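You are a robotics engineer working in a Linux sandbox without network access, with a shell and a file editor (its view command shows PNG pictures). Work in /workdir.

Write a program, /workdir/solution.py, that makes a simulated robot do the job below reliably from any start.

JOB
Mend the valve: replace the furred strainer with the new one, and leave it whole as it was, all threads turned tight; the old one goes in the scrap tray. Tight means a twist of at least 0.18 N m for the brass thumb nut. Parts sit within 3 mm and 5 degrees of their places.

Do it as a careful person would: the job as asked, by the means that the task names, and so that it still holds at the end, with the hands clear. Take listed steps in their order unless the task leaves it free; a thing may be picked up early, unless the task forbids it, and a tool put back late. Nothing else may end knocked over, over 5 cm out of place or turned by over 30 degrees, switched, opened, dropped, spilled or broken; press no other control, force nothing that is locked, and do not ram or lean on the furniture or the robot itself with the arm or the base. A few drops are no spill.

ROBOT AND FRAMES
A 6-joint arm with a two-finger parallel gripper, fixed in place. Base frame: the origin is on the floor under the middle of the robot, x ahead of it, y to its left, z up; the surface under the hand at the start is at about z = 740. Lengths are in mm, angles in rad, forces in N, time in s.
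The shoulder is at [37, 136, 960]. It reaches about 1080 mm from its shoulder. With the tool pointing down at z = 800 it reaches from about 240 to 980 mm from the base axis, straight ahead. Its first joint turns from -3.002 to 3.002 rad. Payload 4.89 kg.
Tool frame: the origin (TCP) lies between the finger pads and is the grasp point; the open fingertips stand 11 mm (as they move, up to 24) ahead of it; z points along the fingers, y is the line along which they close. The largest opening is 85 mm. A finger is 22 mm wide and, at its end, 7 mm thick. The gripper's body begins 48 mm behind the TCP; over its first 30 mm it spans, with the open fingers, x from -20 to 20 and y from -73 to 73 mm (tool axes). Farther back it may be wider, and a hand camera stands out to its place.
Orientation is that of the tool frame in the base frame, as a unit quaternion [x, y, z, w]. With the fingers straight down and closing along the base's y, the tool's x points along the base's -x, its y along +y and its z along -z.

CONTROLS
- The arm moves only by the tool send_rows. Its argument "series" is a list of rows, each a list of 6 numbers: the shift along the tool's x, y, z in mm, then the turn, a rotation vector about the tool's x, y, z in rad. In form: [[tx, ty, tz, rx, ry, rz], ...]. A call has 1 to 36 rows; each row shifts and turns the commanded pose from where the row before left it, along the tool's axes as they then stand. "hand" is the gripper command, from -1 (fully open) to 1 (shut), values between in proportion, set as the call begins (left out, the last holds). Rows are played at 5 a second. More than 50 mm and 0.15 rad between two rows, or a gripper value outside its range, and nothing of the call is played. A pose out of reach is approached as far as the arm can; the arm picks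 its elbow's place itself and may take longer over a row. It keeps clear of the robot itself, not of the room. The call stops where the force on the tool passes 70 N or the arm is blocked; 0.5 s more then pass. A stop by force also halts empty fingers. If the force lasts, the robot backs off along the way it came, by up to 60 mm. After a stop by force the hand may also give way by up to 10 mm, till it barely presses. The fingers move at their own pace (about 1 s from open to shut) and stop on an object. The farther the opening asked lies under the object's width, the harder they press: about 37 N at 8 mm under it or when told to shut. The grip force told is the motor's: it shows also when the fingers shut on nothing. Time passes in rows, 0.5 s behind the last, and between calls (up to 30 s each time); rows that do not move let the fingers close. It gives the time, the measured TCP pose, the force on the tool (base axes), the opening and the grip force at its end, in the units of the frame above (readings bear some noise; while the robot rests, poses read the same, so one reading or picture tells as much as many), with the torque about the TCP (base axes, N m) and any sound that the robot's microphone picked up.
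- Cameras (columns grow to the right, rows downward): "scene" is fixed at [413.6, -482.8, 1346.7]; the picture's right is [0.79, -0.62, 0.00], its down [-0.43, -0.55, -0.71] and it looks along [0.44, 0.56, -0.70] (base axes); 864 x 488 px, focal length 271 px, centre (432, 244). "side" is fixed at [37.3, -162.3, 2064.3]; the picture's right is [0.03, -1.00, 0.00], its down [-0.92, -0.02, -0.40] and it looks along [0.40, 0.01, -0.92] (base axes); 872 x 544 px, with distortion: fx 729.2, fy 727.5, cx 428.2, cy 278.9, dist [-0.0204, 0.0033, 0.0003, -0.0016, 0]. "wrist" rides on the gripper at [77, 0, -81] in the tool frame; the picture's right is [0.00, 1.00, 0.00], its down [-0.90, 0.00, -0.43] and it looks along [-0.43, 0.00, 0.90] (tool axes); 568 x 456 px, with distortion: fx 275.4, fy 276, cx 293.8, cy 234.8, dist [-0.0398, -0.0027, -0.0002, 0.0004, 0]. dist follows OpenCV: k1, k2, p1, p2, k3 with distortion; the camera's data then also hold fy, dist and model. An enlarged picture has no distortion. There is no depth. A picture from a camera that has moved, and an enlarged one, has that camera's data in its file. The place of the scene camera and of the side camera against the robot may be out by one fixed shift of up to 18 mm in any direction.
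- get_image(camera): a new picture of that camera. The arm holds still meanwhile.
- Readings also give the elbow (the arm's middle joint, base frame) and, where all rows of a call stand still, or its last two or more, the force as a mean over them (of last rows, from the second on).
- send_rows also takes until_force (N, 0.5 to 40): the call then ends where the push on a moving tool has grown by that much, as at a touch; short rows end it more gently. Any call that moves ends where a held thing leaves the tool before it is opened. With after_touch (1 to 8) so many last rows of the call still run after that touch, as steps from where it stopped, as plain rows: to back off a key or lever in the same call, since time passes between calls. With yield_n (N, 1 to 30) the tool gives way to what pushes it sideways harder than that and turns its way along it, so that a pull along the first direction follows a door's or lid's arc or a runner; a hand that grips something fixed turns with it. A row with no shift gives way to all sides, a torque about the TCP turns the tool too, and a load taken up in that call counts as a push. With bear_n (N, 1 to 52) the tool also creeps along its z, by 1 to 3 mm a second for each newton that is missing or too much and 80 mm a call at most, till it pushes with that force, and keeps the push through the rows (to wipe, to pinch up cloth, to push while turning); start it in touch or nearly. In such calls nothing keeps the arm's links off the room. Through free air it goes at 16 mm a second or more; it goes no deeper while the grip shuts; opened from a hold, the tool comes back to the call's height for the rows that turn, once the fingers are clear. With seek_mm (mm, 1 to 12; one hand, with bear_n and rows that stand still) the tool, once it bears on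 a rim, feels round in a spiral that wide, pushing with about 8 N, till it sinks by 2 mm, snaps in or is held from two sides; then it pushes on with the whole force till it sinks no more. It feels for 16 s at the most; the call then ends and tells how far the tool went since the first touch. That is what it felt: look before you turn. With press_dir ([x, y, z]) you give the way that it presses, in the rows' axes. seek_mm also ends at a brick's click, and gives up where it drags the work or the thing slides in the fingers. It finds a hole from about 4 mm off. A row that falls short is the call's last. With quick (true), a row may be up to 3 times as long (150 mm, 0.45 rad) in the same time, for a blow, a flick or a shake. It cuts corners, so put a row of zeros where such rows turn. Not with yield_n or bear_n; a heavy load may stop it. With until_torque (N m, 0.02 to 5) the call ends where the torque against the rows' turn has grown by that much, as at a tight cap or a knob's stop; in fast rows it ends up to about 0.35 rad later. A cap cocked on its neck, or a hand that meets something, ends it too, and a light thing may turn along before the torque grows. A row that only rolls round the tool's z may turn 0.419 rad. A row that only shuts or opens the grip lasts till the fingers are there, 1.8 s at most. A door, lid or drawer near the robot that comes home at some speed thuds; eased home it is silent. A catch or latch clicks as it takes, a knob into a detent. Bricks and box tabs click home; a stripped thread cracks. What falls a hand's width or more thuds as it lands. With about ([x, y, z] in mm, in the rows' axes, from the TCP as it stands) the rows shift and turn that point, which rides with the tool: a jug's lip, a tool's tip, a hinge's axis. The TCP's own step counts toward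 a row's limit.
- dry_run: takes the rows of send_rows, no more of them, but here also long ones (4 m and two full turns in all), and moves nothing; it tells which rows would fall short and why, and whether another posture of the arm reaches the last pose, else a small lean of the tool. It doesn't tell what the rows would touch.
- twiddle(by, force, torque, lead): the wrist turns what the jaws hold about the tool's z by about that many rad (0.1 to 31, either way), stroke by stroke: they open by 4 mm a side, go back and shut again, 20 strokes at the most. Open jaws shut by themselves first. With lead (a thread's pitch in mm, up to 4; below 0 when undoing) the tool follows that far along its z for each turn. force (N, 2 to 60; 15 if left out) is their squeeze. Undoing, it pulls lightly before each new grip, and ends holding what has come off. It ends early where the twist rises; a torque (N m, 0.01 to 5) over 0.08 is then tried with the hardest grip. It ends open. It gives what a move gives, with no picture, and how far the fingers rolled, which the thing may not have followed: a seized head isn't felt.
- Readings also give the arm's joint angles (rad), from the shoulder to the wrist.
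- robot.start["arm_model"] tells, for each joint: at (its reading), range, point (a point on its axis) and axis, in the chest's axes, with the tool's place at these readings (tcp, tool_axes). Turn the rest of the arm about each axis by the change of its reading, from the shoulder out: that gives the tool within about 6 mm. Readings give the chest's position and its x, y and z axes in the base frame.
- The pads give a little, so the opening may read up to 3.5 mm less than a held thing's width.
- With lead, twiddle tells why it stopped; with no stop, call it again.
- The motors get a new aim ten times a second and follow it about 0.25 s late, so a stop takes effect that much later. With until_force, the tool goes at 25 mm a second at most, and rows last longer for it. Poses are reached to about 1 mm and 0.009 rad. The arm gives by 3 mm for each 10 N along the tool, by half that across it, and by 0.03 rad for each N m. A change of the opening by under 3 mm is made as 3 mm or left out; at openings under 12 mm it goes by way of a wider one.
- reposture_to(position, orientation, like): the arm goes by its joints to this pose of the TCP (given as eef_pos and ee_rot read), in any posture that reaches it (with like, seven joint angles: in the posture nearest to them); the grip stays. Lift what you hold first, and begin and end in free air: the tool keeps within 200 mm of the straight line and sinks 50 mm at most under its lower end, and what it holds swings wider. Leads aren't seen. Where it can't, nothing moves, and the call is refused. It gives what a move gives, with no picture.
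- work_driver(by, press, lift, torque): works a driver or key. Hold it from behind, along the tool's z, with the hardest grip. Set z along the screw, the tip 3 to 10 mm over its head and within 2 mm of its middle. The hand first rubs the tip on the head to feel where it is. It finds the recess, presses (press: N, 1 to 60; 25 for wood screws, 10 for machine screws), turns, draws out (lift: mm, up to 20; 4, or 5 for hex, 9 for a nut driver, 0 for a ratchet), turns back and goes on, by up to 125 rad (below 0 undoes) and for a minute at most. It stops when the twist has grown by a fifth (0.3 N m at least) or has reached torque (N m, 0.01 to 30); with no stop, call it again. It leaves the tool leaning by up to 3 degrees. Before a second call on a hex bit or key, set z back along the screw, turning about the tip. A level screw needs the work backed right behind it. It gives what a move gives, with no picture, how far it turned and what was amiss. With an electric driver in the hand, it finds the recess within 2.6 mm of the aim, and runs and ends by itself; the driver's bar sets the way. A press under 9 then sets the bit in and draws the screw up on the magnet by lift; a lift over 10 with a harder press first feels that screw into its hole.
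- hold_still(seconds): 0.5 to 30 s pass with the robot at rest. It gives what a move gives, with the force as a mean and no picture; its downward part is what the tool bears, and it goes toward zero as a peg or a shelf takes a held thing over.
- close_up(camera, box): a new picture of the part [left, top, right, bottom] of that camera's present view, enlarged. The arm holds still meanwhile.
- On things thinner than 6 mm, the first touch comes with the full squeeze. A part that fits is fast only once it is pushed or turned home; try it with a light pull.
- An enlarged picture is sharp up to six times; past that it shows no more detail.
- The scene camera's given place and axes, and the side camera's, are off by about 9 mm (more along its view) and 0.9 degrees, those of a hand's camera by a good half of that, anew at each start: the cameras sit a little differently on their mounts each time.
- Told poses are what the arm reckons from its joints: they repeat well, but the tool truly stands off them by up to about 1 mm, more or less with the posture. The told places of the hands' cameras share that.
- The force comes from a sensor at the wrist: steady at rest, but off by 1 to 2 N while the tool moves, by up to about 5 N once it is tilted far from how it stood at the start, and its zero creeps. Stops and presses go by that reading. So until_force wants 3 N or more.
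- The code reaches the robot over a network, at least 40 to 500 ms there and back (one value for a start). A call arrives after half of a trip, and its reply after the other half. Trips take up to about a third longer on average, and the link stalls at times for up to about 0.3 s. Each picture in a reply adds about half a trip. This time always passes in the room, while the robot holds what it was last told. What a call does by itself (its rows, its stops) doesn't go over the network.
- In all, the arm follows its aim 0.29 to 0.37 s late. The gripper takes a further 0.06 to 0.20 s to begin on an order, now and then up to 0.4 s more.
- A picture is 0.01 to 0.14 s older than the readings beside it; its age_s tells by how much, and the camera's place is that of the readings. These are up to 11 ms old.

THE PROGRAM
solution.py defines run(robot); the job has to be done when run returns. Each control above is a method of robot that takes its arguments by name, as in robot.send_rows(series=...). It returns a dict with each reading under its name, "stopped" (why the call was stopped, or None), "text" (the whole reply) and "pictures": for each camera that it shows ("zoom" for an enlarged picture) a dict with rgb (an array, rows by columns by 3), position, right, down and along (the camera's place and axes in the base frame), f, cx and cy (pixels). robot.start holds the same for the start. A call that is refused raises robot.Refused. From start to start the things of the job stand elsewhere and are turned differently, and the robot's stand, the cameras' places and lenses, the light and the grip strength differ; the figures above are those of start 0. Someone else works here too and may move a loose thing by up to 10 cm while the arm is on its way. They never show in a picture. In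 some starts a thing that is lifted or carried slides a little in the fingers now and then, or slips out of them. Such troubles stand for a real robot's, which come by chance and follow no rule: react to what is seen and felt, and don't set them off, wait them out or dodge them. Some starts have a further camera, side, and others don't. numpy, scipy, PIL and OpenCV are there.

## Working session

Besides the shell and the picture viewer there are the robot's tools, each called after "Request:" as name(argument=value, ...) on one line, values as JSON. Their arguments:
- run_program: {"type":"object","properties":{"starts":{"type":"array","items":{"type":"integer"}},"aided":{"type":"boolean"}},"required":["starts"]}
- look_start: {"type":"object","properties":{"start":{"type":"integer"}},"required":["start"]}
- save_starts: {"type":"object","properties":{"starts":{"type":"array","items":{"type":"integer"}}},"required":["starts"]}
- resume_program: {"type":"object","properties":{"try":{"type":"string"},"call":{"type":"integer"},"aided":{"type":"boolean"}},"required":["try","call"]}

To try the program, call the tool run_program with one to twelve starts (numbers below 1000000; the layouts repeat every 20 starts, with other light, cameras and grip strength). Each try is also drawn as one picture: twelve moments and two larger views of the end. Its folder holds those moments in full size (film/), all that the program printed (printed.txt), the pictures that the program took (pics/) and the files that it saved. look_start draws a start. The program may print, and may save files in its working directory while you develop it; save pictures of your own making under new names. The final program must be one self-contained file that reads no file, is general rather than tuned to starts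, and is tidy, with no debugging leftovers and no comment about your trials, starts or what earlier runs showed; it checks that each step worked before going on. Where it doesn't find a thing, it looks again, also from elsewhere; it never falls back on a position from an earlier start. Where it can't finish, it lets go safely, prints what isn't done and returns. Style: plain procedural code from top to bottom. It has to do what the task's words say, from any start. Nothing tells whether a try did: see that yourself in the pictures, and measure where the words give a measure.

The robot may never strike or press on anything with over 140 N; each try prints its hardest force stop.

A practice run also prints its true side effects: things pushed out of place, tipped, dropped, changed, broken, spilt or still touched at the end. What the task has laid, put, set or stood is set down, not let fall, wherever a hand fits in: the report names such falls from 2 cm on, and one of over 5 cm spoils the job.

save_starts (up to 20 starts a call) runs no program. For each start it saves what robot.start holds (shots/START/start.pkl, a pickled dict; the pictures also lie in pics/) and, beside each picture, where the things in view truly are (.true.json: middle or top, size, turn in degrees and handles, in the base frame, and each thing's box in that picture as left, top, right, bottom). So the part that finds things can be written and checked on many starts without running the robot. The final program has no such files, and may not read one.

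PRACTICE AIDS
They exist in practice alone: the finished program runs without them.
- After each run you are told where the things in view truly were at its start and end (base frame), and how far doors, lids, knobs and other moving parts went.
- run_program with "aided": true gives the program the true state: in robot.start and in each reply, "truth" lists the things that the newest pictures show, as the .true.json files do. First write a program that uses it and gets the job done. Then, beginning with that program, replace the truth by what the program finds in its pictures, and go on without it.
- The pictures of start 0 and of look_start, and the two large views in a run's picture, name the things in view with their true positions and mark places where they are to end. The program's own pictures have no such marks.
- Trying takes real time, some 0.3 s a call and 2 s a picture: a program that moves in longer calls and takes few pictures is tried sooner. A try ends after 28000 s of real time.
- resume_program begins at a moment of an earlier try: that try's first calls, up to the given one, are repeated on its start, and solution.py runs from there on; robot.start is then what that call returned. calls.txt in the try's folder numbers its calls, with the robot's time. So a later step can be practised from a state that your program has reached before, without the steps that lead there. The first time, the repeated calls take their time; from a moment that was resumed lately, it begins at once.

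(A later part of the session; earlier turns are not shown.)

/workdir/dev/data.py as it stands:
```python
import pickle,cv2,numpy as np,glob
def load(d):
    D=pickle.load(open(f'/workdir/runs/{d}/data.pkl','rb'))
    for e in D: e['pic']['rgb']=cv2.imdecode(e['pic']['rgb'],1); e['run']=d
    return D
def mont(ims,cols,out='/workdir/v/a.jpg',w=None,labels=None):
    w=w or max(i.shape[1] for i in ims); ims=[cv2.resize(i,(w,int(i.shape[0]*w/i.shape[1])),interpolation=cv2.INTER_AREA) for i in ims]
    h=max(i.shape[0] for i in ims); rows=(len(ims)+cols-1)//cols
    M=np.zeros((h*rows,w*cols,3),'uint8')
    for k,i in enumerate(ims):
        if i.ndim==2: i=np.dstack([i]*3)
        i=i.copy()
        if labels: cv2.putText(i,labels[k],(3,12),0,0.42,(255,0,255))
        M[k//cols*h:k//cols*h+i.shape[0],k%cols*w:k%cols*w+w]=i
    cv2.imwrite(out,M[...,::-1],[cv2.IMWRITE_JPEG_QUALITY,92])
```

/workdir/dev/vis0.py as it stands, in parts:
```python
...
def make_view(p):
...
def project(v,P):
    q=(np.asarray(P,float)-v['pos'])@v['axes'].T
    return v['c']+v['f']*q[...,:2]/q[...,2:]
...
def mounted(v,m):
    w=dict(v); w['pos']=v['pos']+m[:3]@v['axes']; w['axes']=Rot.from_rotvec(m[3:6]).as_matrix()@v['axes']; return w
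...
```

View /workdir/v/a.jpg

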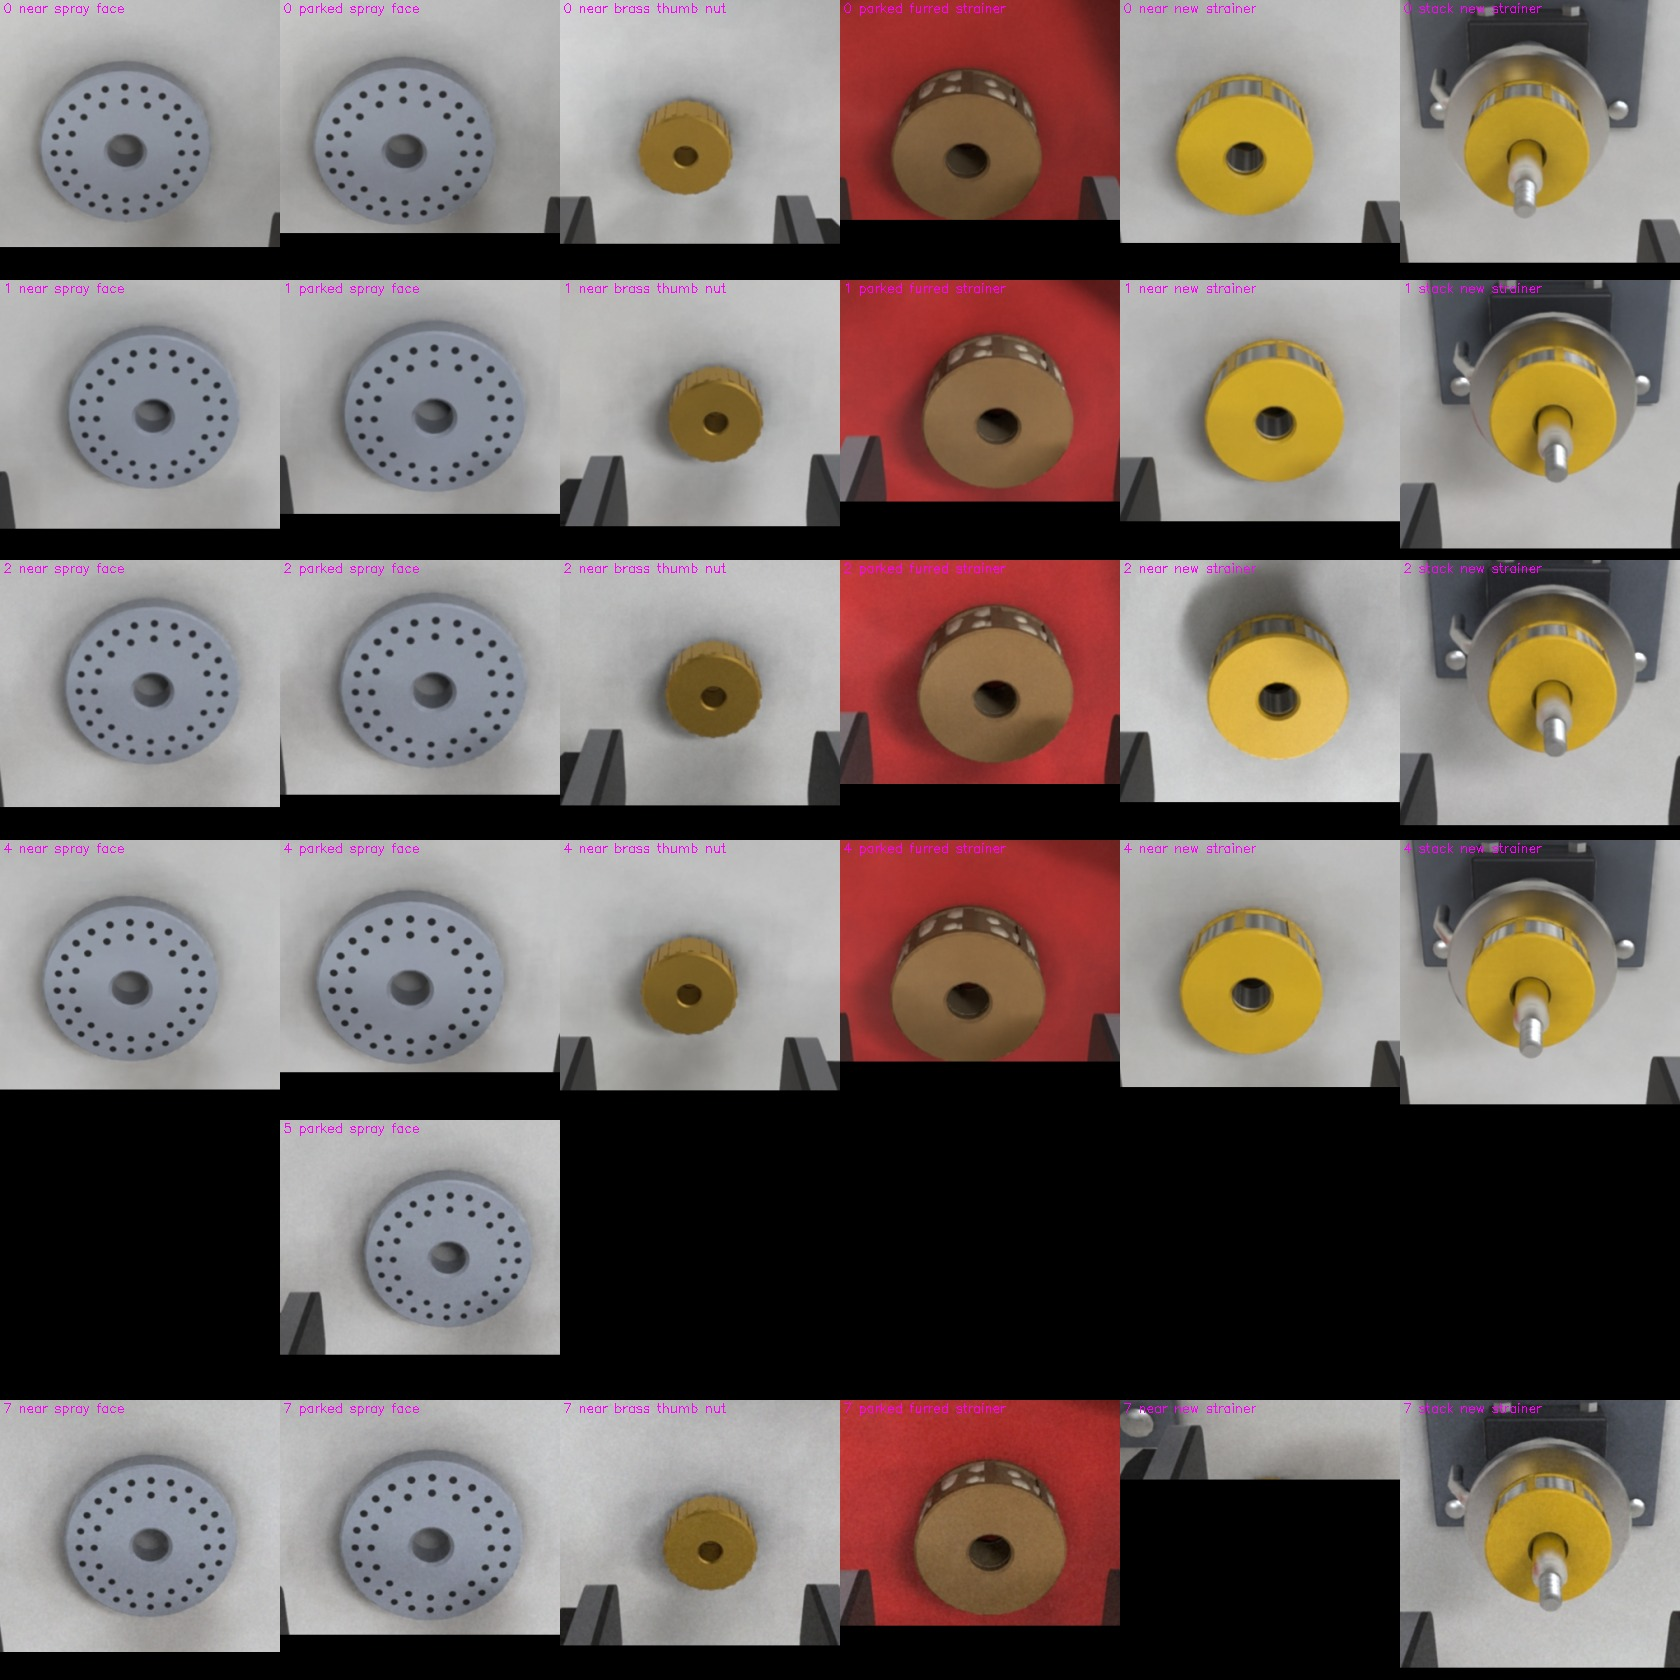

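```bash
cd /workdir/dev; cat > t4.py <<'E'
from data import *; from vis0 import *
import pickle
np.set_printoptions(precision=2,suppress=True,linewidth=220)
M=pickle.load(open('M.pkl','rb'))
C={'blue bumper ring':((205,235,.42,1,.1,2),[(29.5,-13.5),(29.5,13.5)],27),'flow disc':((112,165,.32,1,.1,2),[(18,-4.5),(18,4.5)],9),'new strainer':((36,58,.4,1,.15,2),[(20,-9),(20,9)],18),
'brass thumb nut':((33,58,.35,1,.15,2),[(13.5,-3.5),(13.5,7.5),(9,-7.5)],15),'furred strainer':((16,37,.3,.75,.15,1.2),[(20,-9),(20,9)],18),'spray face':((200,250,.06,.24,.45,1.4),[(26,-5),(26,5)],10)}
A=np.arange(24)*2*np.pi/24; DIR=np.c_[np.cos(A),np.sin(A)]; B=np.arange(72)*2*np.pi/72
for n,(col,rims,h) in C.items():
  print(n)
  for s in (0,1,2,4,7):
    D=load(f'009_start{s}')
    for tag in ('parked','over','near'):
        e=[e for e in D if e['tag']==tag+' '+n]
        if not e: continue
        e=e[-1]; v=mounted(make_view(e['pic']),M[s][:6]); H,S,V=cv2.split(v['hsv']); a,b,s0,s1,v0,v1=col
        m=(((H-a)%360<b-a)&(S>s0)&(S<=s1)&(V>v0)&(V<v1)).astype('uint8')
        c=np.array(e['truth'][n]['centre']); c[2]=e['truth'][n]['foot_top_z'][0]+h/2; u=project(v,c); sc=((c-v['pos'])@v['axes'][2])/v['f']
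        k=lambda mm:cv2.getStructuringElement(cv2.MORPH_ELLIPSE,(int(mm/sc)//2*2+1,)*2)
        m=cv2.morphologyEx(cv2.morphologyEx(m,cv2.MORPH_OPEN,k(1)),cv2.MORPH_CLOSE,k(2))
        cs=cv2.findContours(m,cv2.RETR_EXTERNAL,cv2.CHAIN_APPROX_NONE)[0]
        cs=[q for q in cs if cv2.pointPolygonTest(q,tuple(u),True)>-5]
        if not cs: continue
        sup=(cs[0][:,0]@DIR.T).max(0)+.5
        def res(x):
            P=np.vstack([np.c_[r*np.cos(B),r*np.sin(B),B*0+z] for r,z in rims])+c+[x[0],x[1],0]
            return (sup-(project(v,P)@DIR.T).max(0))*sc-x[2]
        x=least_squares(res,np.zeros(3),loss='cauchy',f_scale=.3).x
        print(s,tag[:4],(c[:2]+x[:2]),(c[:2]+x[:2]-e['pose'][0][:2]),x[2].round(2),res(x)[::2])
E
python3 t4.py
```

```text
blue bumper ring
0 park [297.05 -87.64] [-2.35  2.46] -0.39 [-0.09  0.03 -0.15 -1.43 -0.17 -0.04  0.25 -0.08 -0.04 -0.17  0.06  0.04]
0 over [296.73 -87.81] [-1.47 -0.11] -0.67 [ 0.75  0.24 -0.04 -0.18 -0.19  0.25  0.43  0.32 -0.2  -0.79 -0.08  0.33]
0 near [297.27 -87.76] [-1.13 -0.56] -0.35 [ 0.03  0.   -0.19 -1.11 -0.18 -0.02  0.15 -0.12  0.02 -0.02 -0.01  0.02]
1 park [439.92 -69.76] [1.52 0.44] -0.37 [ 0.08 -0.09 -0.36 -7.98 -0.34  0.04  0.1  -0.17 -0.06 -0.17 -0.01  0.11]
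1 over [441.05 -69.96] [ 1.85 -0.56] -0.38 [-0.28  0.18 -0.08 -0.32  0.05  0.26  0.26 -0.06 -0.64 -1.03  0.07  0.31]
1 near [440.03 -69.71] [-0.47  0.09] -0.34 [-0.01 -0.09 -0.27  0.1  -0.1   0.01  0.04 -0.13  0.   -0.09  0.05  0.09]
2 park [587.69 -30.79] [-1.01 -0.69] -0.45 [ 0.   -0.11  0.15 -6.02  0.18 -0.01  0.12 -0.18 -0.08  0.03  0.01  0.11]
2 over [590.18 -31.25] [ 1.38 -0.85] -0.57 [ 0.45  0.01 -0.27 -0.58  0.02  0.23  0.33  0.02 -0.49 -0.07  0.01  0.55]
2 near [587.91 -30.95] [-0.89 -0.85] -0.38 [ 0.06 -0.11 -0.23  0.14 -0.09 -0.04  0.2  -0.23 -0.05 -0.03  0.03  0.03]
4 park [ 539.24 -131.34] [ 0.04 -2.04] -0.47 [  0.16  -0.05  -1.79 -11.39  -1.6   -0.02   0.09  -0.08  -0.04  -0.    -0.02   0.05]
4 over [ 540.19 -132.27] [ 0.99 -0.17] -0.51 [ 0.44  0.13 -0.13 -0.71 -0.01  0.15  0.16  0.14 -0.24 -0.03 -0.1   0.2 ]
4 near [ 539.52 -131.51] [ 1.52 -0.91] -0.37 [ 0.03 -0.09  0.02 -6.35  0.16 -0.04  0.12 -0.13 -0.   -0.08  0.03  0.02]
7 park [ 388.44 -130.57] [-0.76 -1.27] -0.32 [ 0.11 -0.1  -0.6  -8.78 -0.7  -0.06  0.15 -0.12  0.01 -0.09 -0.02  0.03]
7 over [ 388.75 -130.5 ] [0.95 0.1 ] -0.36 [ 0.01  0.16 -0.08 -1.   -0.12  0.18  0.22 -0.08 -0.02 -0.99 -0.11  0.33]
7 near [ 388.51 -130.87] [ 0.11 -0.47] -0.29 [-0.01 -0.07 -0.04 -2.18  0.01 -0.02  0.13 -0.13 -0.03 -0.15  0.04  0.12]
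flow disc
0 park [298.3   0.3] [-0.7 -1. ] -0.78 [ 0.55  0.25 -0.07 -0.17 -0.13  0.2   0.5   0.16 -0.47 -0.22 -0.7   0.11]
0 over [297.5    0.15] [-2.    0.45] -0.66 [ 0.24 -0.01  0.07 -1.1  -0.06  0.22 -0.16  0.45  0.16 -0.88 -0.14  0.02]
0 near [298.38   0.16] [-0.82 -0.54] -0.88 [ 0.74  0.19 -0.14 -0.51 -0.1   0.32  0.71  0.38 -0.33 -0.13 -0.48  0.23]
1 park [348.65 110.21] [-0.05  0.51] -0.43 [ 0.09  0.05 -0.09 -0.2  -0.05  0.12  0.12 -0.66 -0.13 -0.04  0.05 -0.18]
1 over [349.63 110.09] [ 1.23 -0.51] -0.52 [-0.31 -0.03 -0.28 -0.78  0.27  0.46 -0.08 -0.13 -0.13 -0.77  0.15  0.14]
1 near [348.98 110.01] [0.78 0.21] -0.39 [ 0.26  0.07 -0.05 -0.25 -0.02  0.09  0.27 -0.65 -0.12  0.    0.02 -0.23]
2 park [587.9  239.72] [-1.   -0.28] -0.44 [ 0.05  0.01 -0.06 -0.03 -0.    0.1   0.14 -0.76 -0.07 -0.09  0.06 -0.23]
2 over [590.51 239.26] [ 2.31 -0.54] -0.57 [-0.41  0.12 -0.01 -0.9   0.09  0.26 -0.3  -0.03 -0.05 -0.04  0.06  0.48]
2 near [588.   239.51] [-0.9  -0.39] -0.46 [ 0.17  0.02 -0.07 -0.12  0.02  0.1   0.29 -0.67 -0.08 -0.14  0.03 -0.2 ]
4 park [539.32 139.22] [ 0.12 -1.08] -0.43 [ 0.19  0.09 -0.08 -0.24 -0.04  0.14  0.21 -0.6  -0.08 -0.03  0.02 -0.14]
4 over [540.47 138.19] [ 1.67 -0.91] -0.42 [ 0.1   0.02 -0.01 -0.15  0.    0.13 -0.01  0.05 -0.07 -0.85 -0.02  0.08]
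4 near [539.62 139.24] [0.42 0.34] -0.41 [ 0.1   0.03 -0.09 -0.17 -0.05  0.1   0.11 -0.51 -0.04 -0.15  0.06 -0.21]
7 park [388.59 138.98] [-0.41 -1.02] -0.39 [ 0.06  0.1  -0.04 -0.23 -0.03  0.09  0.32 -0.69 -0.04 -0.03 -0.01 -0.12]
7 over [389.19 139.23] [0.89 0.03] -0.42 [-0.41 -0.08 -0.15 -0.75  0.18  0.14 -0.07 -0.16 -0.18 -0.85  0.19  0.4 ]
7 near [388.6  138.77] [ 1.4  -0.23] -0.41 [ 0.09  0.06 -0.05 -0.13 -0.03  0.1   0.32 -0.71 -0.02 -0.16  0.08 -0.19]
new strainer
0 over [414.76  69.28] [-1.84 -0.72] -0.1 [ 0.5   0.03 -0.34 -0.75  0.01  0.34  0.01  0.15 -0.14 -1.53 -0.11  0.35]
0 near [415.09  69.48] [-0.81 -0.42] -0.26 [ 0.21  0.09 -0.07 -0.11 -0.09  0.05  0.29  0.05 -0.05 -0.26 -0.02  0.15]
1 over [457.69 162.6 ] [ 1.69 -0.8 ] -0.22 [ 0.06  0.22 -0.28 -0.49  0.07  0.4   0.62  0.03 -0.42 -0.69 -0.36  0.95]
1 near [456.25 162.89] [ 0.75 -0.91] -0.3 [ 0.13  0.01 -0.11 -0.18  0.03  0.19  0.2  -0.18 -0.06 -0.11  0.    0.08]
2 over [855.36  78.59] [ 1.06 -0.41] -0.14 [-0.15  0.07 -0.17 -0.01 -0.    0.2   0.15 -0.08 -0.44  0.02  0.17  0.95]
2 near [852.97  78.43] [-1.03 -0.77] -0.35 [ 0.12  0.01 -0.05  0.   -0.03 -0.    0.06 -0.01  0.03 -0.13 -0.07 -0.74]
4 over [689.4  109.11] [ 1.9  -0.89] 0.04 [ 0.61  0.11 -0.51 -0.35  0.03  0.24  0.1   0.22 -0.53 -0.77 -0.19  0.51]
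4 near [687.74 109.9 ] [-0.96  0.6 ] -0.3 [ 0.21  0.01 -0.08 -0.2  -0.01  0.08  0.24 -0.17 -0.06 -0.15 -0.02  0.13]
7 over [591.91  48.22] [0.41 1.12] 0.14 [ 0.4   0.04 -0.28 -1.03  0.02  0.14  0.51 -0.16 -0.23 -0.9   0.05  0.67]
7 near [590.93  48.14] [-0.27  0.34] -0.26 [ 0.2   0.01 -0.11 -0.21  0.02  0.14  0.21 -0.03 -0.05 -0.24  0.    0.08]
brass thumb nut
0 park [388.85 -90.34] [-0.15  0.46] -0.08 [ 0.49  0.11 -0.17 -0.29 -0.11  0.13  0.39  0.1  -0.11 -0.12 -0.04  0.04]
0 over [388.2 -90.4] [-2.  -0.3] -0.22 [ 0.78  0.25 -0.03 -0.49 -0.03  0.06 -0.1   0.27 -0.14 -0.7  -0.13  0.5 ]
0 near [388.6  -90.26] [-0.5  -0.96] -0.07 [ 0.33  0.07 -0.15 -0.27 -0.06  0.16  0.48  0.   -0.08 -0.08 -0.02  0.01]
1 park [437.43  20.47] [-1.67  0.27] -0.09 [ 0.34  0.07 -0.15 -0.16 -0.02  0.17  0.48  0.02 -0.09 -0.09 -0.02 -0.03]
1 over [438.72  20.03] [ 2.52 -0.67] -0.42 [ 0.52  0.07 -0.35 -0.74  0.02  0.4   0.4  -0.01 -0.13 -0.28 -0.01  0.23]
1 near [437.4   20.49] [0.8  0.69] -0.15 [ 0.26  0.08 -0.19 -0.18 -0.1   0.26  0.5  -0.06 -0.14 -0.22  0.04 -0.17]
2 park [598.05  60.68] [9.25 0.58] -0.15 [ 0.23  0.04 -0.13 -0.14 -0.16  0.15  0.36  0.09 -0.11 -0.19 -0.12  0.05]
2 over [600.88  60.96] [ 1.58 -0.34] -0.56 [ 0.04  0.16 -0.35 -0.48 -0.03  0.4   0.81  0.18 -0.25 -0.67 -0.09  0.36]
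2 near [598.49  60.82] [-0.41 -0.38] -0.13 [ 0.46  0.07 -0.08 -0.32 -0.06  0.15  0.34 -0.   -0.07 -0.03 -0.1   0.01]
4 park [548.7  -39.73] [10.    0.27] -0.17 [ 0.48  0.14 -0.15 -0.03 -0.13  0.12  0.36  0.05 -0.08 -0.24 -0.06  0.11]
4 over [550.08 -40.8 ] [ 1.58 -2.  ] -0.43 [ 0.77  0.05  0.01 -0.45 -0.05  0.1   0.73  0.16 -0.29  0.03  0.03  0.39]
4 near [549.12 -39.73] [-0.98 -0.33] -0.08 [ 0.25  0.07 -0.08 -0.23 -0.04  0.2   0.36 -0.   -0.08 -0.03 -0.05  0.1 ]
7 park [388.27 -40.01] [-0.93 -0.41] -0.07 [ 0.37  0.14 -0.19 -0.3  -0.15  0.18  0.42  0.01 -0.05 -0.22 -0.01  0.01]
7 over [388.97 -39.65] [ 0.87 -0.15] -0.48 [ 0.06  0.31 -0.06 -0.1  -0.13  0.22  0.02  0.09 -0.15 -0.75 -0.03  0.69]
7 near [388.55 -39.96] [1.95 0.24] -0.06 [ 0.23  0.1  -0.06 -0.19 -0.08  0.15  0.43  0.04 -0.02 -0.05 -0.06  0.02]
furred strainer
0 park [ 486.83 -362.71] [-1.07 -0.51] -0.3 [ 0.23 -0.1  -0.17 -0.68 -0.22 -0.03  0.19  0.11 -0.06 -0.26 -0.06  0.05]
1 park [ 694.64 -102.54] [ 0.54 -0.04] -0.44 [ 0.17 -0.05 -0.11 -0.07 -0.05  0.11  0.29 -0.06 -0.05 -0.12  0.04  0.19]
2 park [ 615.17 -200.35] [-2.03  1.85] -0.51 [ 0.19 -0.02 -0.15 -0.11  0.    0.09  0.33  0.04 -0.11 -0.15 -0.01  0.17]
4 park [ 685.32 -222.72] [ 0.52 -1.02] -0.38 [ 0.09 -0.06 -0.19 -0.71 -0.12 -0.04  0.09  0.13 -0.1  -0.1  -0.02  0.05]
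7 park [ 504.01 -241.26] [-1.29  0.44] -0.34 [ 0.14 -0.04 -0.04 -0.16 -0.02  0.14  0.21  0.13 -0.11 -0.16 -0.02  0.08]
spray face
0 park [ 388.13 -180.64] [-0.57 -1.04] -0.83 [ 0.71  0.21 -0.07 -0.21 -0.08  0.07  0.29  0.09 -1.65 -0.27  0.    0.09]
0 over [ 386.78 -180.47] [-1.82 -1.77] -1.03 [ 0.46 -0.07  0.12 -0.67 -0.01  0.47  0.87  0.39 -0.31 -0.62 -0.01  0.84]
0 near [ 388.   -180.22] [-0.4   0.08] -0.74 [ 0.4   0.07 -0.02 -0.23 -0.03  0.15  0.42  0.01 -1.43 -0.16 -0.02 -0.01]
1 park [439.04 291.  ] [0.74 0.8 ] -0.38 [ 0.19 -0.   -0.11 -0.06  0.02  0.06  0.05 -0.51 -0.08 -0.1   0.04 -0.03]
1 over [440.35 290.82] [ 1.75 -0.78] 0.1 [-0.03  0.07 -0.13 -0.76  0.28 -0.05 -0.05  0.27 -0.13 -0.13 -0.01  0.31]
1 near [439.24 291.01] [ 1.14 -1.39] -0.35 [ 0.14  0.04 -0.03 -0.1  -0.03  0.13  0.29 -0.37 -0.04 -0.08  0.05 -0.06]
2 park [588.38 150.66] [-0.72  1.46] -0.43 [ 0.05 -0.   -0.08 -0.08  0.03  0.06  0.1  -0.39 -0.57 -0.06 -0.19  0.1 ]
2 over [590.35 150.36] [ 1.35 -1.34] -0.01 [ 0.37 -0.17 -0.16 -0.41  0.08  0.16  0.04 -0.01 -0.16 -1.05  0.07  0.28]
2 near [588.24 150.56] [-0.16  0.26] -0.45 [ 0.04  0.01 -0.09 -0.02 -0.03  0.03  0.24 -0.39 -0.61  0.02 -0.16  0.13]
4 park [539.65  49.57] [0.05 0.47] -0.69 [ 0.45  0.07 -0.14 -0.16  0.03  0.09  0.19 -0.19 -1.57 -0.06  0.03 -0.11]
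4 over [540.96  48.74] [ 0.86 -1.36] -0.56 [ 0.38  0.08 -0.07 -0.25 -0.07  0.18  0.09  0.4  -0.28  0.03 -0.12  0.21]
4 near [540.05  49.59] [ 0.15 -1.01] -0.56 [ 0.3   0.08 -0.14 -0.09 -0.01  0.07  0.19 -0.13 -1.53  0.1  -0.07 -0.15]
7 park [389.41  50.27] [1.11 0.87] -0.51 [ 0.26  0.05 -0.16 -0.12 -0.01  0.05  0.24 -0.23 -0.19  0.02 -0.23  0.23]
7 over [389.59  50.58] [0.09 0.58] -0.29 [ 0.14  0.03 -0.1  -0.13 -0.07  0.4   0.42  0.52 -0.6  -0.09 -0.35  0.27]
7 near [389.64  50.43] [0.84 0.83] -0.48 [ 0.28 -0.03 -0.   -0.12 -0.06  0.07  0.45 -0.28 -0.17  0.09 -0.01 -0.04]
```

```bash
cd /workdir/dev; cat > t5.py <<'E'
from data import *; from vis0 import *
import pickle
np.set_printoptions(precision=2,suppress=True,linewidth=220)
M=pickle.load(open('M.pkl','rb'))
for s in (0,2,4):
    D=load(f'009_start{s}'); print(s,M[s][:3],np.degrees(M[s][3:6]))
    for e in D:
        if e['tag'].split()[0] in ('cal','over','near'):
            p,R=e['pose']; pic=e['pic']; print(e['tag'][:14].ljust(14),p,(np.array(pic['position'])-p)@R,1000*(np.array(pic['along'])@R),pic.get('age_s'),pic['cx'],pic['cy'],pic['f'],[k for k in pic if k not in('rgb','position','right','down','along','f','cx','cy')] if e['tag']=='cal' else '')
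E
python3 t5.py; ls ../runs/009_start2/pics | head; cat ../runs/009_start2/pics/$(ls ../runs/009_start2/pics | grep zoom.json | head -1)
```

```text
0 [ 2.03 -1.5   0.34] [-0.28 -0.75  0.92]
cal            [508.8 -50.6 999.8] [ 77.23  -0.17 -81.39] [-432.51   -2.51  901.67] 0.033 283.7 254.8 509.4 ['age_s']
cal            [510.  -90.4 950.2] [ 77.24   0.1  -81.18] [-430.24   -0.13  902.77] 0.017 283.7 254.8 509.4 ['age_s']
cal            [510.8 -89.3 950.2] [ 76.93   0.71 -81.4 ] [-428.93   -1.38  903.36] 0.037 283.7 254.8 509.4 ['age_s']
cal            [508.5 -90.  929.4] [ 76.83  -0.59 -81.49] [-431.33    0.39  902.19] 0.026 283.7 254.8 509.4 ['age_s']
over new strai [416.6  70.  934.5] [ 76.91  -0.76 -81.16] [-430.09    1.6   902.8 ] 0.025 293.8 234.8 275.4 
near new strai [415.9  69.9 810.4] [ 77.23  -0.56 -80.8 ] [-432.81   -1.08  901.49] 0.045 283.6 294.9 641.1 
over flow disc [299.    1.  935.1] [ 76.67  -0.56 -81.91] [-425.99    0.87  904.81] 0.021 293.8 234.8 275.4 
near flow disc [298.7   0.1 835.1] [ 77.06  -0.33 -81.25] [-430.81   -1.23  902.44] 0.048 283.6 294.9 641.1 
over flow disc [298.9  -0.2 935.5] [ 77.13  -0.27 -81.29] [-431.32   -1.03  902.19] 0.049 293.8 234.8 275.4 
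near flow disc [299.3   0.  835.2] [ 77.4   -0.49 -81.2 ] [-431.2    -0.52  902.3 ] 0.046 283.6 294.9 641.1 
over flow disc [299.5  -0.3 934.9] [ 76.92  -0.32 -81.3 ] [-428.81   -0.92  903.4 ] 0.031 293.8 234.8 275.4 
near flow disc [299.2   0.7 836.2] [ 77.4   -0.91 -81.2 ] [-431.3     0.03  902.2 ] 0.021 283.6 294.9 641.1 
over blue bump [298.  -88.8 935.4] [ 76.9   -0.55 -81.3 ] [-427.3   -0.3  904.2] 0.047 293.8 234.8 275.4 
near blue bump [298.3 -88.1 817.9] [ 77.4   -0.51 -80.71] [-431.81   -1.84  901.91] 0.037 283.6 294.9 641.1 
over blue bump [298.2 -88.8 935. ] [ 77.13  -0.86 -80.95] [-430.8     0.99  902.46] 0.039 293.8 234.8 275.4 
near blue bump [298.7 -88.1 818.1] [ 77.14  -0.56 -81.26] [-430.9    -1.98  902.37] 0.039 283.6 294.9 641.1 
over blue bump [298.2 -87.7 934.8] [ 77.06  -0.65 -81.34] [-430.32    1.49  902.66] 0.04 293.8 234.8 275.4 
near blue bump [298.4 -87.2 816.3] [ 77.13  -0.5  -81.1 ] [-431.22   -0.08  902.31] 0.031 283.6 294.9 641.1 
over spray fac [ 388.6 -178.7  934.5] [ 76.58  -0.52 -81.31] [-426.48   -2.87  904.41] 0.046 293.8 234.8 275.4 
near spray fac [ 388.4 -180.3  809.3] [ 76.93  -0.52 -81.2 ] [-431.52   -0.57  902.09] 0.02 283.6 294.9 641.1 
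over brass thu [390.2 -90.1 935.1] [ 76.44  -0.37 -81.25] [-426.2     0.52  904.66] 0.046 293.8 234.8 275.4 
near brass thu [389.1 -89.3 810.1] [ 77.03  -0.3  -81.09] [-431.51   -0.07  902.08] 0.017 283.6 294.9 641.1 
2 [-2.98  1.62  5.68] [ 0.98  0.25 -0.67]
cal            [709.2 101.4 999.4] [ 77.13  -0.53 -81.46] [-429.58    0.33  903.07] 0.055 283.7 254.8 509.4 ['age_s']
cal            [708.9  59.4 950.1] [ 77.     0.8  -81.11] [-429.87   -2.24  902.9 ] 0.04 283.7 254.8 509.4 ['age_s']
cal            [709.1  60.7 950.2] [ 76.46  -0.01 -81.48] [-428.76    0.43  903.49] 0.047 283.7 254.8 509.4 ['age_s']
cal            [709.1  61.1 930.4] [ 76.81  -0.56 -81.46] [-429.99    0.5   902.9 ] 0.036 283.7 254.8 509.4 ['age_s']
over new strai [854.3  79.  935.4] [ 77.4   -0.45 -80.9 ] [-430.2    -0.04  902.8 ] 0.048 293.8 234.8 275.4 
near new strai [854.   79.2 809.4] [ 77.26   0.59 -81.44] [-429.67   -0.79  903.02] 0.04 283.6 294.9 641.1 
over flow disc [588.2 239.8 935.1] [ 76.84  -0.05 -81.35] [-429.8    -0.36  902.96] 0.028 293.8 234.8 275.4 
near flow disc [588.9 239.9 810. ] [ 77.26  -0.38 -80.65] [-432.01   -1.07  901.94] 0.042 283.6 294.9 641.1 
over blue bump [588.8 -30.4 935.5] [ 76.94  -0.04 -81.25] [-429.7    -1.23  902.96] 0.054 293.8 234.8 275.4 
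near blue bump [588.8 -30.1 810.4] [ 77.53  -0.25 -81.29] [-431.22   -0.99  902.18] 0.038 283.6 294.9 641.1 
over spray fac [589.  151.7 935. ] [ 76.72  -0.05 -81.46] [-427.01   -0.1   904.2 ] 0.038 293.8 234.8 275.4 
near spray fac [588.4 150.3 810.1] [ 77.33   0.07 -80.99] [-431.51   -1.52  902.18] 0.052 283.6 294.9 641.1 
over brass thu [599.3  61.3 935.2] [ 76.61   0.13 -81.36] [-427.98   -0.35  903.89] 0.05 293.8 234.8 275.4 
near brass thu [598.9  61.2 810.1] [ 77.09  -0.13 -81.34] [-430.23   -1.75  902.73] 0.041 283.6 294.9 641.1 
4 [ 2.96 -1.65  5.93] [ 0.54  0.08 -0.4 ]
cal            [ 658.8   -0.9 1000. ] [ 76.48   0.03 -81.41] [-427.57    0.66  904.03] 0.103 283.7 254.8 509.4 ['age_s']
cal            [658.7 -39.2 949.1] [ 77.65  -0.21 -81.51] [-430.39    0.27  902.69] 0.109 283.7 254.8 509.4 ['age_s']
cal            [659.6 -37.7 949.2] [ 77.21   0.47 -81.34] [-430.64    0.34  902.47] 0.113 283.7 254.8 509.4 ['age_s']
cal            [659.4 -39.7 928.9] [ 76.99  -0.42 -81.44] [-430.33    1.27  902.64] 0.116 283.7 254.8 509.4 ['age_s']
over new strai [687.5 110.  935.1] [ 76.73  -0.88 -81.3 ] [-430.84    2.22  902.39] 0.124 293.8 234.8 275.4 
near new strai [688.7 109.3 810.1] [ 76.54  -0.33 -81.25] [-429.8     1.93  902.96] 0.118 283.6 294.9 641.1 
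over flow disc [538.8 139.1 936.2] [ 76.3   -1.06 -81.4 ] [-427.41    3.6   903.99] 0.112 293.8 234.8 275.4 
near flow disc [539.2 138.9 809.7] [ 76.93   0.05 -81.1 ] [-431.53   -0.5   902.1 ] 0.125 283.6 294.9 641.1 
over blue bump [ 539.2 -132.1  935. ] [ 76.28  -0.08 -81.81] [-427.     -0.08  904.22] 0.102 293.8 234.8 275.4 
near blue bump [ 538.  -130.6  810.1] [ 77.09  -0.44 -81.24] [-431.52    0.19  902.13] 0.119 283.6 294.9 641.1 
over spray fac [540.1  50.1 935. ] [ 76.07  -0.4  -81.4 ] [-428.29    0.    903.62] 0.126 293.8 234.8 275.4 
near spray fac [539.9  50.6 810.1] [ 76.96  -0.27 -81.35] [-430.1    -0.16  902.75] 0.12 283.6 294.9 641.1 
over brass thu [548.5 -38.8 934.8] [ 75.91  -0.64 -81.16] [-425.68    0.19  904.87] 0.104 293.8 234.8 275.4 
near brass thu [550.1 -39.4 810.4] [ 76.9   -0.24 -81.4 ] [-429.9     0.09  902.9 ] 0.11 283.6 294.9 641.1 
000_scene.json
000_scene.png
000_side.json
000_side.png
000_wrist.json
000_wrist.png
002_wrist.json
002_wrist.png
005_wrist.json
005_wrist.png
{"position": [631.9, 101.0, 1080.7], "right": [0.0074, 1.0, 0.0062], "down": [0.9021, -0.0094, 0.4313], "along": [0.4314, 0.0023, -0.9022], "f": 509.4, "cx": 283.7, "cy": 254.8, "age_s": 0.055}
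```

```bash
cd /workdir; python3 - <<'E'
import pickle,numpy as np
from scipy.spatial.transform import Rotation as Rot
for s in range(20):
    st=pickle.load(open(f'shots/{s}/start.pkl','rb'))
    R=Rot.from_quat(st['ee_rot']).as_matrix(); p=st['eef_pos']; yaw=np.arctan2(-R[0,1],R[1,1])
    n=np.arctan2(p[1],p[0])-np.arcsin(125/np.hypot(p[0],p[1])); w=st['pictures']['wrist']
    print(s,round(yaw,2),round(n-yaw,2),st['joint angles'],w['rgb'].shape,w['f'],w['cx'],w['cy'],np.round((np.array(w['position'])-p)@R), st['pictures']['scene']['rgb'].shape, [k for k in st['pictures']['scene'] if k in('dist','model')],[k for k in st['pictures']['side'] if k in('dist','model')],w.get('model'))
print(st.keys())
E
cat runs/015_start21/calls.txt | head -20; cat runs/015_start21/printed.txt | head -30; grep -h SLIP runs/*/printed.txt | head -40; grep -h -A2 LOST runs/*/printed.txt | cut -c1-220 | head -30
```

```text
0 -0.0 0.16 [0.166, -0.089, 0.0, 1.618, 1.529, 1.571, 0.166] (456, 568, 3) 275.4 293.8 234.8 [ 77.  -0. -81.] (488, 864, 3) [] ['dist', 'model'] radial
1 -0.0 0.32 [0.346, -0.182, 0.0, 1.812, 1.632, 1.571, 0.347] (456, 568, 3) 275.4 293.8 234.8 [ 76.   0. -81.] (488, 864, 3) [] ['dist', 'model'] radial
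2 0.0 -0.94 [-1.042, 0.117, 0.0, 1.381, 1.497, 1.571, -1.042] (456, 568, 3) 275.4 293.8 234.8 [ 77.  -0. -81.] (488, 864, 3) [] ['dist', 'model'] radial
3 -0.0 -1.25 [-1.407, -0.168, 0.0, 1.689, 1.52, 1.571, -1.407] (456, 568, 3) 275.4 293.8 234.8 [ 77.  -0. -81.] (488, 864, 3) [] ['dist', 'model'] radial
4 0.0 -0.86 [-0.995, -0.262, 0.0, 1.869, 1.609, 1.571, -0.995] (456, 568, 3) 275.4 293.8 234.8 [ 77.  -0. -81.] (488, 864, 3) [] ['dist', 'model'] radial
5 0.0 -0.8 [-0.939, -0.323, 0.0, 1.939, 1.616, 1.571, -0.939] (456, 568, 3) 275.4 293.8 234.8 [ 77.   1. -82.] (488, 864, 3) [] ['dist', 'model'] radial
6 -0.0 -0.6 [-0.691, -0.012, 0.0, 1.567, 1.553, 1.569, -0.689] (456, 568, 3) 275.4 293.8 234.8 [ 77.   0. -81.] (488, 864, 3) [] ['dist', 'model'] radial
7 -0.0 -0.1 [-0.127, -0.08, 0.0, 1.719, 1.639, 1.571, -0.127] (456, 568, 3) 275.4 293.8 234.8 [ 77.  -0. -81.] (488, 864, 3) [] ['dist', 'model'] radial
8 -0.0 0.44 [0.487, -0.272, 0.0, 1.862, 1.588, 1.571, 0.487] (456, 568, 3) 275.4 293.8 234.8 [ 77.   0. -81.] (488, 864, 3) [] ['dist', 'model'] radial
9 0.0 -0.77 [-0.876, -0.086, 0.0, 1.681, 1.595, 1.571, -0.878] (456, 568, 3) 275.4 293.8 234.8 [ 77.  -0. -81.] (488, 864, 3) [] ['dist', 'model'] radial
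10 -0.0 -0.79 [-0.895, 0.005, 0.0, 1.491, 1.496, 1.571, -0.894] (456, 568, 3) 275.4 293.8 234.8 [ 76.   0. -81.] (488, 864, 3) [] ['dist', 'model'] radial
11 -0.0 0.51 [0.553, -0.115, 0.0, 1.761, 1.646, 1.571, 0.553] (456, 568, 3) 275.4 293.8 234.8 [ 76.   0. -81.] (488, 864, 3) [] ['dist', 'model'] radial
12 -0.0 0.55 [0.6, 0.026, 0.0, 1.456, 1.484, 1.571, 0.6] (456, 568, 3) 275.4 293.8 234.8 [ 77.   0. -81.] (488, 864, 3) [] ['dist', 'model'] radial
13 -0.0 -0.06 [-0.089, 0.016, 0.0, 1.588, 1.604, 1.569, -0.089] (456, 568, 3) 275.4 293.8 234.8 [ 77.  -0. -82.] (488, 864, 3) [] ['dist', 'model'] radial
14 0.0 0.07 [0.065, -0.077, 0.0, 1.602, 1.525, 1.569, 0.061] (456, 568, 3) 275.4 293.8 234.8 [ 75.  -0. -79.] (488, 864, 3) [] ['dist', 'model'] radial
15 -0.0 0.37 [0.391, -0.068, 0.0, 1.658, 1.588, 1.571, 0.393] (456, 568, 3) 275.4 293.8 234.8 [ 78.  -0. -81.] (488, 864, 3) [] ['dist', 'model'] radial
16 -0.0 -0.68 [-0.773, 0.028, 0.0, 1.44, 1.468, 1.571, -0.773] (456, 568, 3) 275.4 293.8 234.8 [ 76.   0. -81.] (488, 864, 3) [] ['dist', 'model'] radial
17 -0.0 -0.67 [-0.794, -0.288, 0.0, 1.901, 1.614, 1.573, -0.794] (456, 568, 3) 275.4 293.8 234.8 [ 76.   0. -81.] (488, 864, 3) [] ['dist', 'model'] radial
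18 -0.0 -0.46 [-0.531, 0.077, 0.0, 1.588, 1.665, 1.569, -0.527] (456, 568, 3) 275.4 293.8 234.8 [ 77.  -0. -81.] (488, 864, 3) [] ['dist', 'model'] radial
19 -0.0 0.62 [0.661, 0.113, 0.0, 1.48, 1.592, 1.569, 0.661] (456, 568, 3) 275.4 293.8 234.8 [ 77.   0. -81.] (488, 864, 3) [] ['dist', 'model'] radial
dict_keys(['stopped', 'text', 'clock', 'eef_pos', 'ee_rot', 'ft_force', 'wrist_torque', 'opening', 'finger_force', 'joint angles', 'elbow', 'chest position', 'chest axes', 'pictures', 'arm_model'])
1 1.7 s send_rows
2 3.3 s send_rows
3 3.4 s get_image
4 5.0 s send_rows
5 6.1 s send_rows
6 7.7 s send_rows
7 7.8 s close_up
8 8.8 s send_rows
9 11.3 s send_rows
10 12.5 s send_rows
11 14.0 s send_rows
12 14.2 s close_up
13 16.7 s send_rows
14 18.5 s send_rows
15 20.3 s send_rows
16 21.8 s send_rows
17 23.4 s send_rows
18 24.5 s send_rows
19 26.0 s send_rows
20 26.2 s close_up
SLIP 88 125.4 new strainer [ 0.6  0.4 18.1] -> [ 0.7  0.1 16. ] tilt 0 at [459.0, 241.0, 914.0] tcp [459.7, 240.9, 930.0] 38.4 32.3 None
SLIP 100 143.0 new strainer [-0.8  0.3 18.1] -> [ -0.4   1.  180.7] tilt 0 at [460.0, 241.0, 749.0] tcp [459.2, 240.0, 929.7] 29.7 0.0 stopped in row 9: the held thing left the tool; the commanded pose is now the measured one
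['heard: thud']
LOST new strainer
7 {'name': 'new strainer', 'centre': [460.0, 241.0, 749.0], 'size': [40.0, 40.0, 18.0], 'yaw': -45.0, 'tilt': 0, 'foot_top_z': [740.0, 758.0]}
force 32.6
SLIP 38 473.7 brass thumb nut [-0.6 -0.2 26.5] -> [-3.9 -0.4 26.9] tilt 29 at [593.0, 59.0, 897.0] tcp [589.1, 59.4, 923.9] 25.9 38.2 None
SLIP 38 473.6 brass thumb nut [ 0.3 -0.1 26.3] -> [-2.5  0.4 25.7] tilt 28 at [541.0, -39.0, 899.0] tcp [538.6, -39.3, 924.7] 26.9 27.0 None
SLIP 83 334.3 flow disc [ 0.  -0.1 20.1] -> [-1.2  1.4 85. ] tilt 0 at [450.0, 11.0, 744.0] tcp [449.1, 9.8, 829.0] 26.0 0.1 stopped in row 3: the held thing left the tool; the commanded pose is now the measured one
SLIP 86 340.5 flow disc [-1.2  1.4 85. ] -> [ -1.9   1.6 306.1] tilt 0 at [450.0, 11.0, 744.0] tcp [448.7, 10.0, 1050.1] 26.0 0.1 None
SLIP 62 91.5 new strainer [-0.3  0.5 18.2] -> [-0.8  0.6 14.7] tilt 0 at [560.0, 141.0, 914.0] tcp [559.3, 140.4, 928.7] 38.2 40.8 None
SLIP 76 113.3 new strainer [-0.1  0.4 18.2] -> [-0.4 -0.4 16.7] tilt 0 at [529.0, 10.0, 764.0] tcp [528.7, 10.4, 780.7] 38.2 34.1 None
SLIP 89 132.7 new strainer [-0.3  0.6 17.9] -> [-0.3 -0.2 15.5] tilt 0 at [559.0, 140.0, 765.0] tcp [558.7, 140.1, 780.5] 38.2 33.2 None
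SLIP 61 107.8 new strainer [-0.4  0.2 17.1] -> [ -0.6  -0.9 101.4] tilt 0 at [479.0, 59.0, 749.0] tcp [478.4, 59.9, 850.4] 29.6 0.0 stopped in row 5: the held thing left the tool; the commanded pose is now the measured one
SLIP 85 150.3 new strainer [ 0.1  0.1 17.7] -> [ 7.4  1.4 74. ] tilt 0 at [502.0, 191.0, 749.0] tcp [509.4, 189.5, 823.0] 30.0 0.0 stopped in row 3: the held thing left the tool; the commanded pose is now the measured one
SLIP 88 125.4 new strainer [ 0.6  0.4 18.1] -> [ 0.7  0.1 16. ] tilt 0 at [459.0, 241.0, 914.0] tcp [459.7, 240.9, 930.0] 38.4 32.3 None
SLIP 100 143.0 new strainer [-0.8  0.3 18.1] -> [ -0.4   1.  180.7] tilt 0 at [460.0, 241.0, 749.0] tcp [459.2, 240.0, 929.7] 29.7 0.0 stopped in row 9: the held thing left the tool; the commanded pose is now the measured one
SLIP 81 119.0 new strainer [-0.3  0.4 18. ] -> [-0.5  0.4 14.8] tilt 0 at [529.0, 11.0, 766.0] tcp [528.5, 10.6, 780.8] 38.4 41.6 None
SLIP 55 89.7 new strainer [ 0.5  0.4 17.8] -> [ 0.  -0.3 13.1] tilt 0 at [529.0, 10.0, 768.0] tcp [529.0, 10.3, 781.1] 38.4 35.3 None
SLIP 9 12.2 new strainer [-0.4 -0.2 18.4] -> [ -1.8   0.7 120.1] tilt 0 at [722.0, 184.0, 749.0] tcp [720.0, 183.1, 869.1] 30.0 0.0 stopped in row 6: the held thing left the tool; the commanded pose is now the measured one
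SLIP 44 60.3 new strainer [ 0.1 -0.  17.6] -> [ 0.7 -0.  12.3] tilt 0 at [608.0, 188.0, 918.0] tcp [608.7, 188.1, 930.3] 38.9 25.7 None
LOST flow disc
SLIP 86 340.5 flow disc [-1.2  1.4 85. ] -> [ -1.9   1.6 306.1] tilt 0 at [450.0, 11.0, 744.0] tcp [448.7, 10.0, 1050.1] 26.0 0.1 None
{'name': 'flow disc', 'centre': [450.0, 11.0, 744.0], 'size': [36.0, 36.0, 9.0], 'yaw': -121.0, 'tilt': 0, 'foot_top_z': [740.0, 749.0]}
--
LOST new strainer
4 {'name': 'new strainer', 'centre': [479.0, 59.0, 749.0], 'size': [40.0, 40.0, 18.0], 'yaw': 74.0, 'tilt': 0, 'foot_top_z': [740.0, 758.0]}
SLIP 85 150.3 new strainer [ 0.1  0.1 17.7] -> [ 7.4  1.4 74. ] tilt 0 at [502.0, 191.0, 749.0] tcp [509.4, 189.5, 823.0] 30.0 0.0 stopped in row 3: the held thing left the tool; the commanded pose is now the measured on
--
LOST new strainer
6 {'name': 'new strainer', 'centre': [502.0, 191.0, 749.0], 'size': [40.0, 40.0, 18.0], 'yaw': 74.0, 'tilt': 0, 'foot_top_z': [740.0, 758.0]}
force 34.4
--
LOST new strainer
7 {'name': 'new strainer', 'centre': [460.0, 241.0, 749.0], 'size': [40.0, 40.0, 18.0], 'yaw': -45.0, 'tilt': 0, 'foot_top_z': [740.0, 758.0]}
force 32.6
--
LOST new strainer
0 {'name': 'new strainer', 'centre': [722.0, 184.0, 749.0], 'size': [40.0, 40.0, 18.0], 'yaw': 18.0, 'tilt': 0, 'foot_top_z': [740.0, 758.0]}
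SLIP 44 60.3 new strainer [ 0.1 -0.  17.6] -> [ 0.7 -0.  12.3] tilt 0 at [608.0, 188.0, 918.0] tcp [608.7, 188.1, 930.3] 38.9 25.7 None
```

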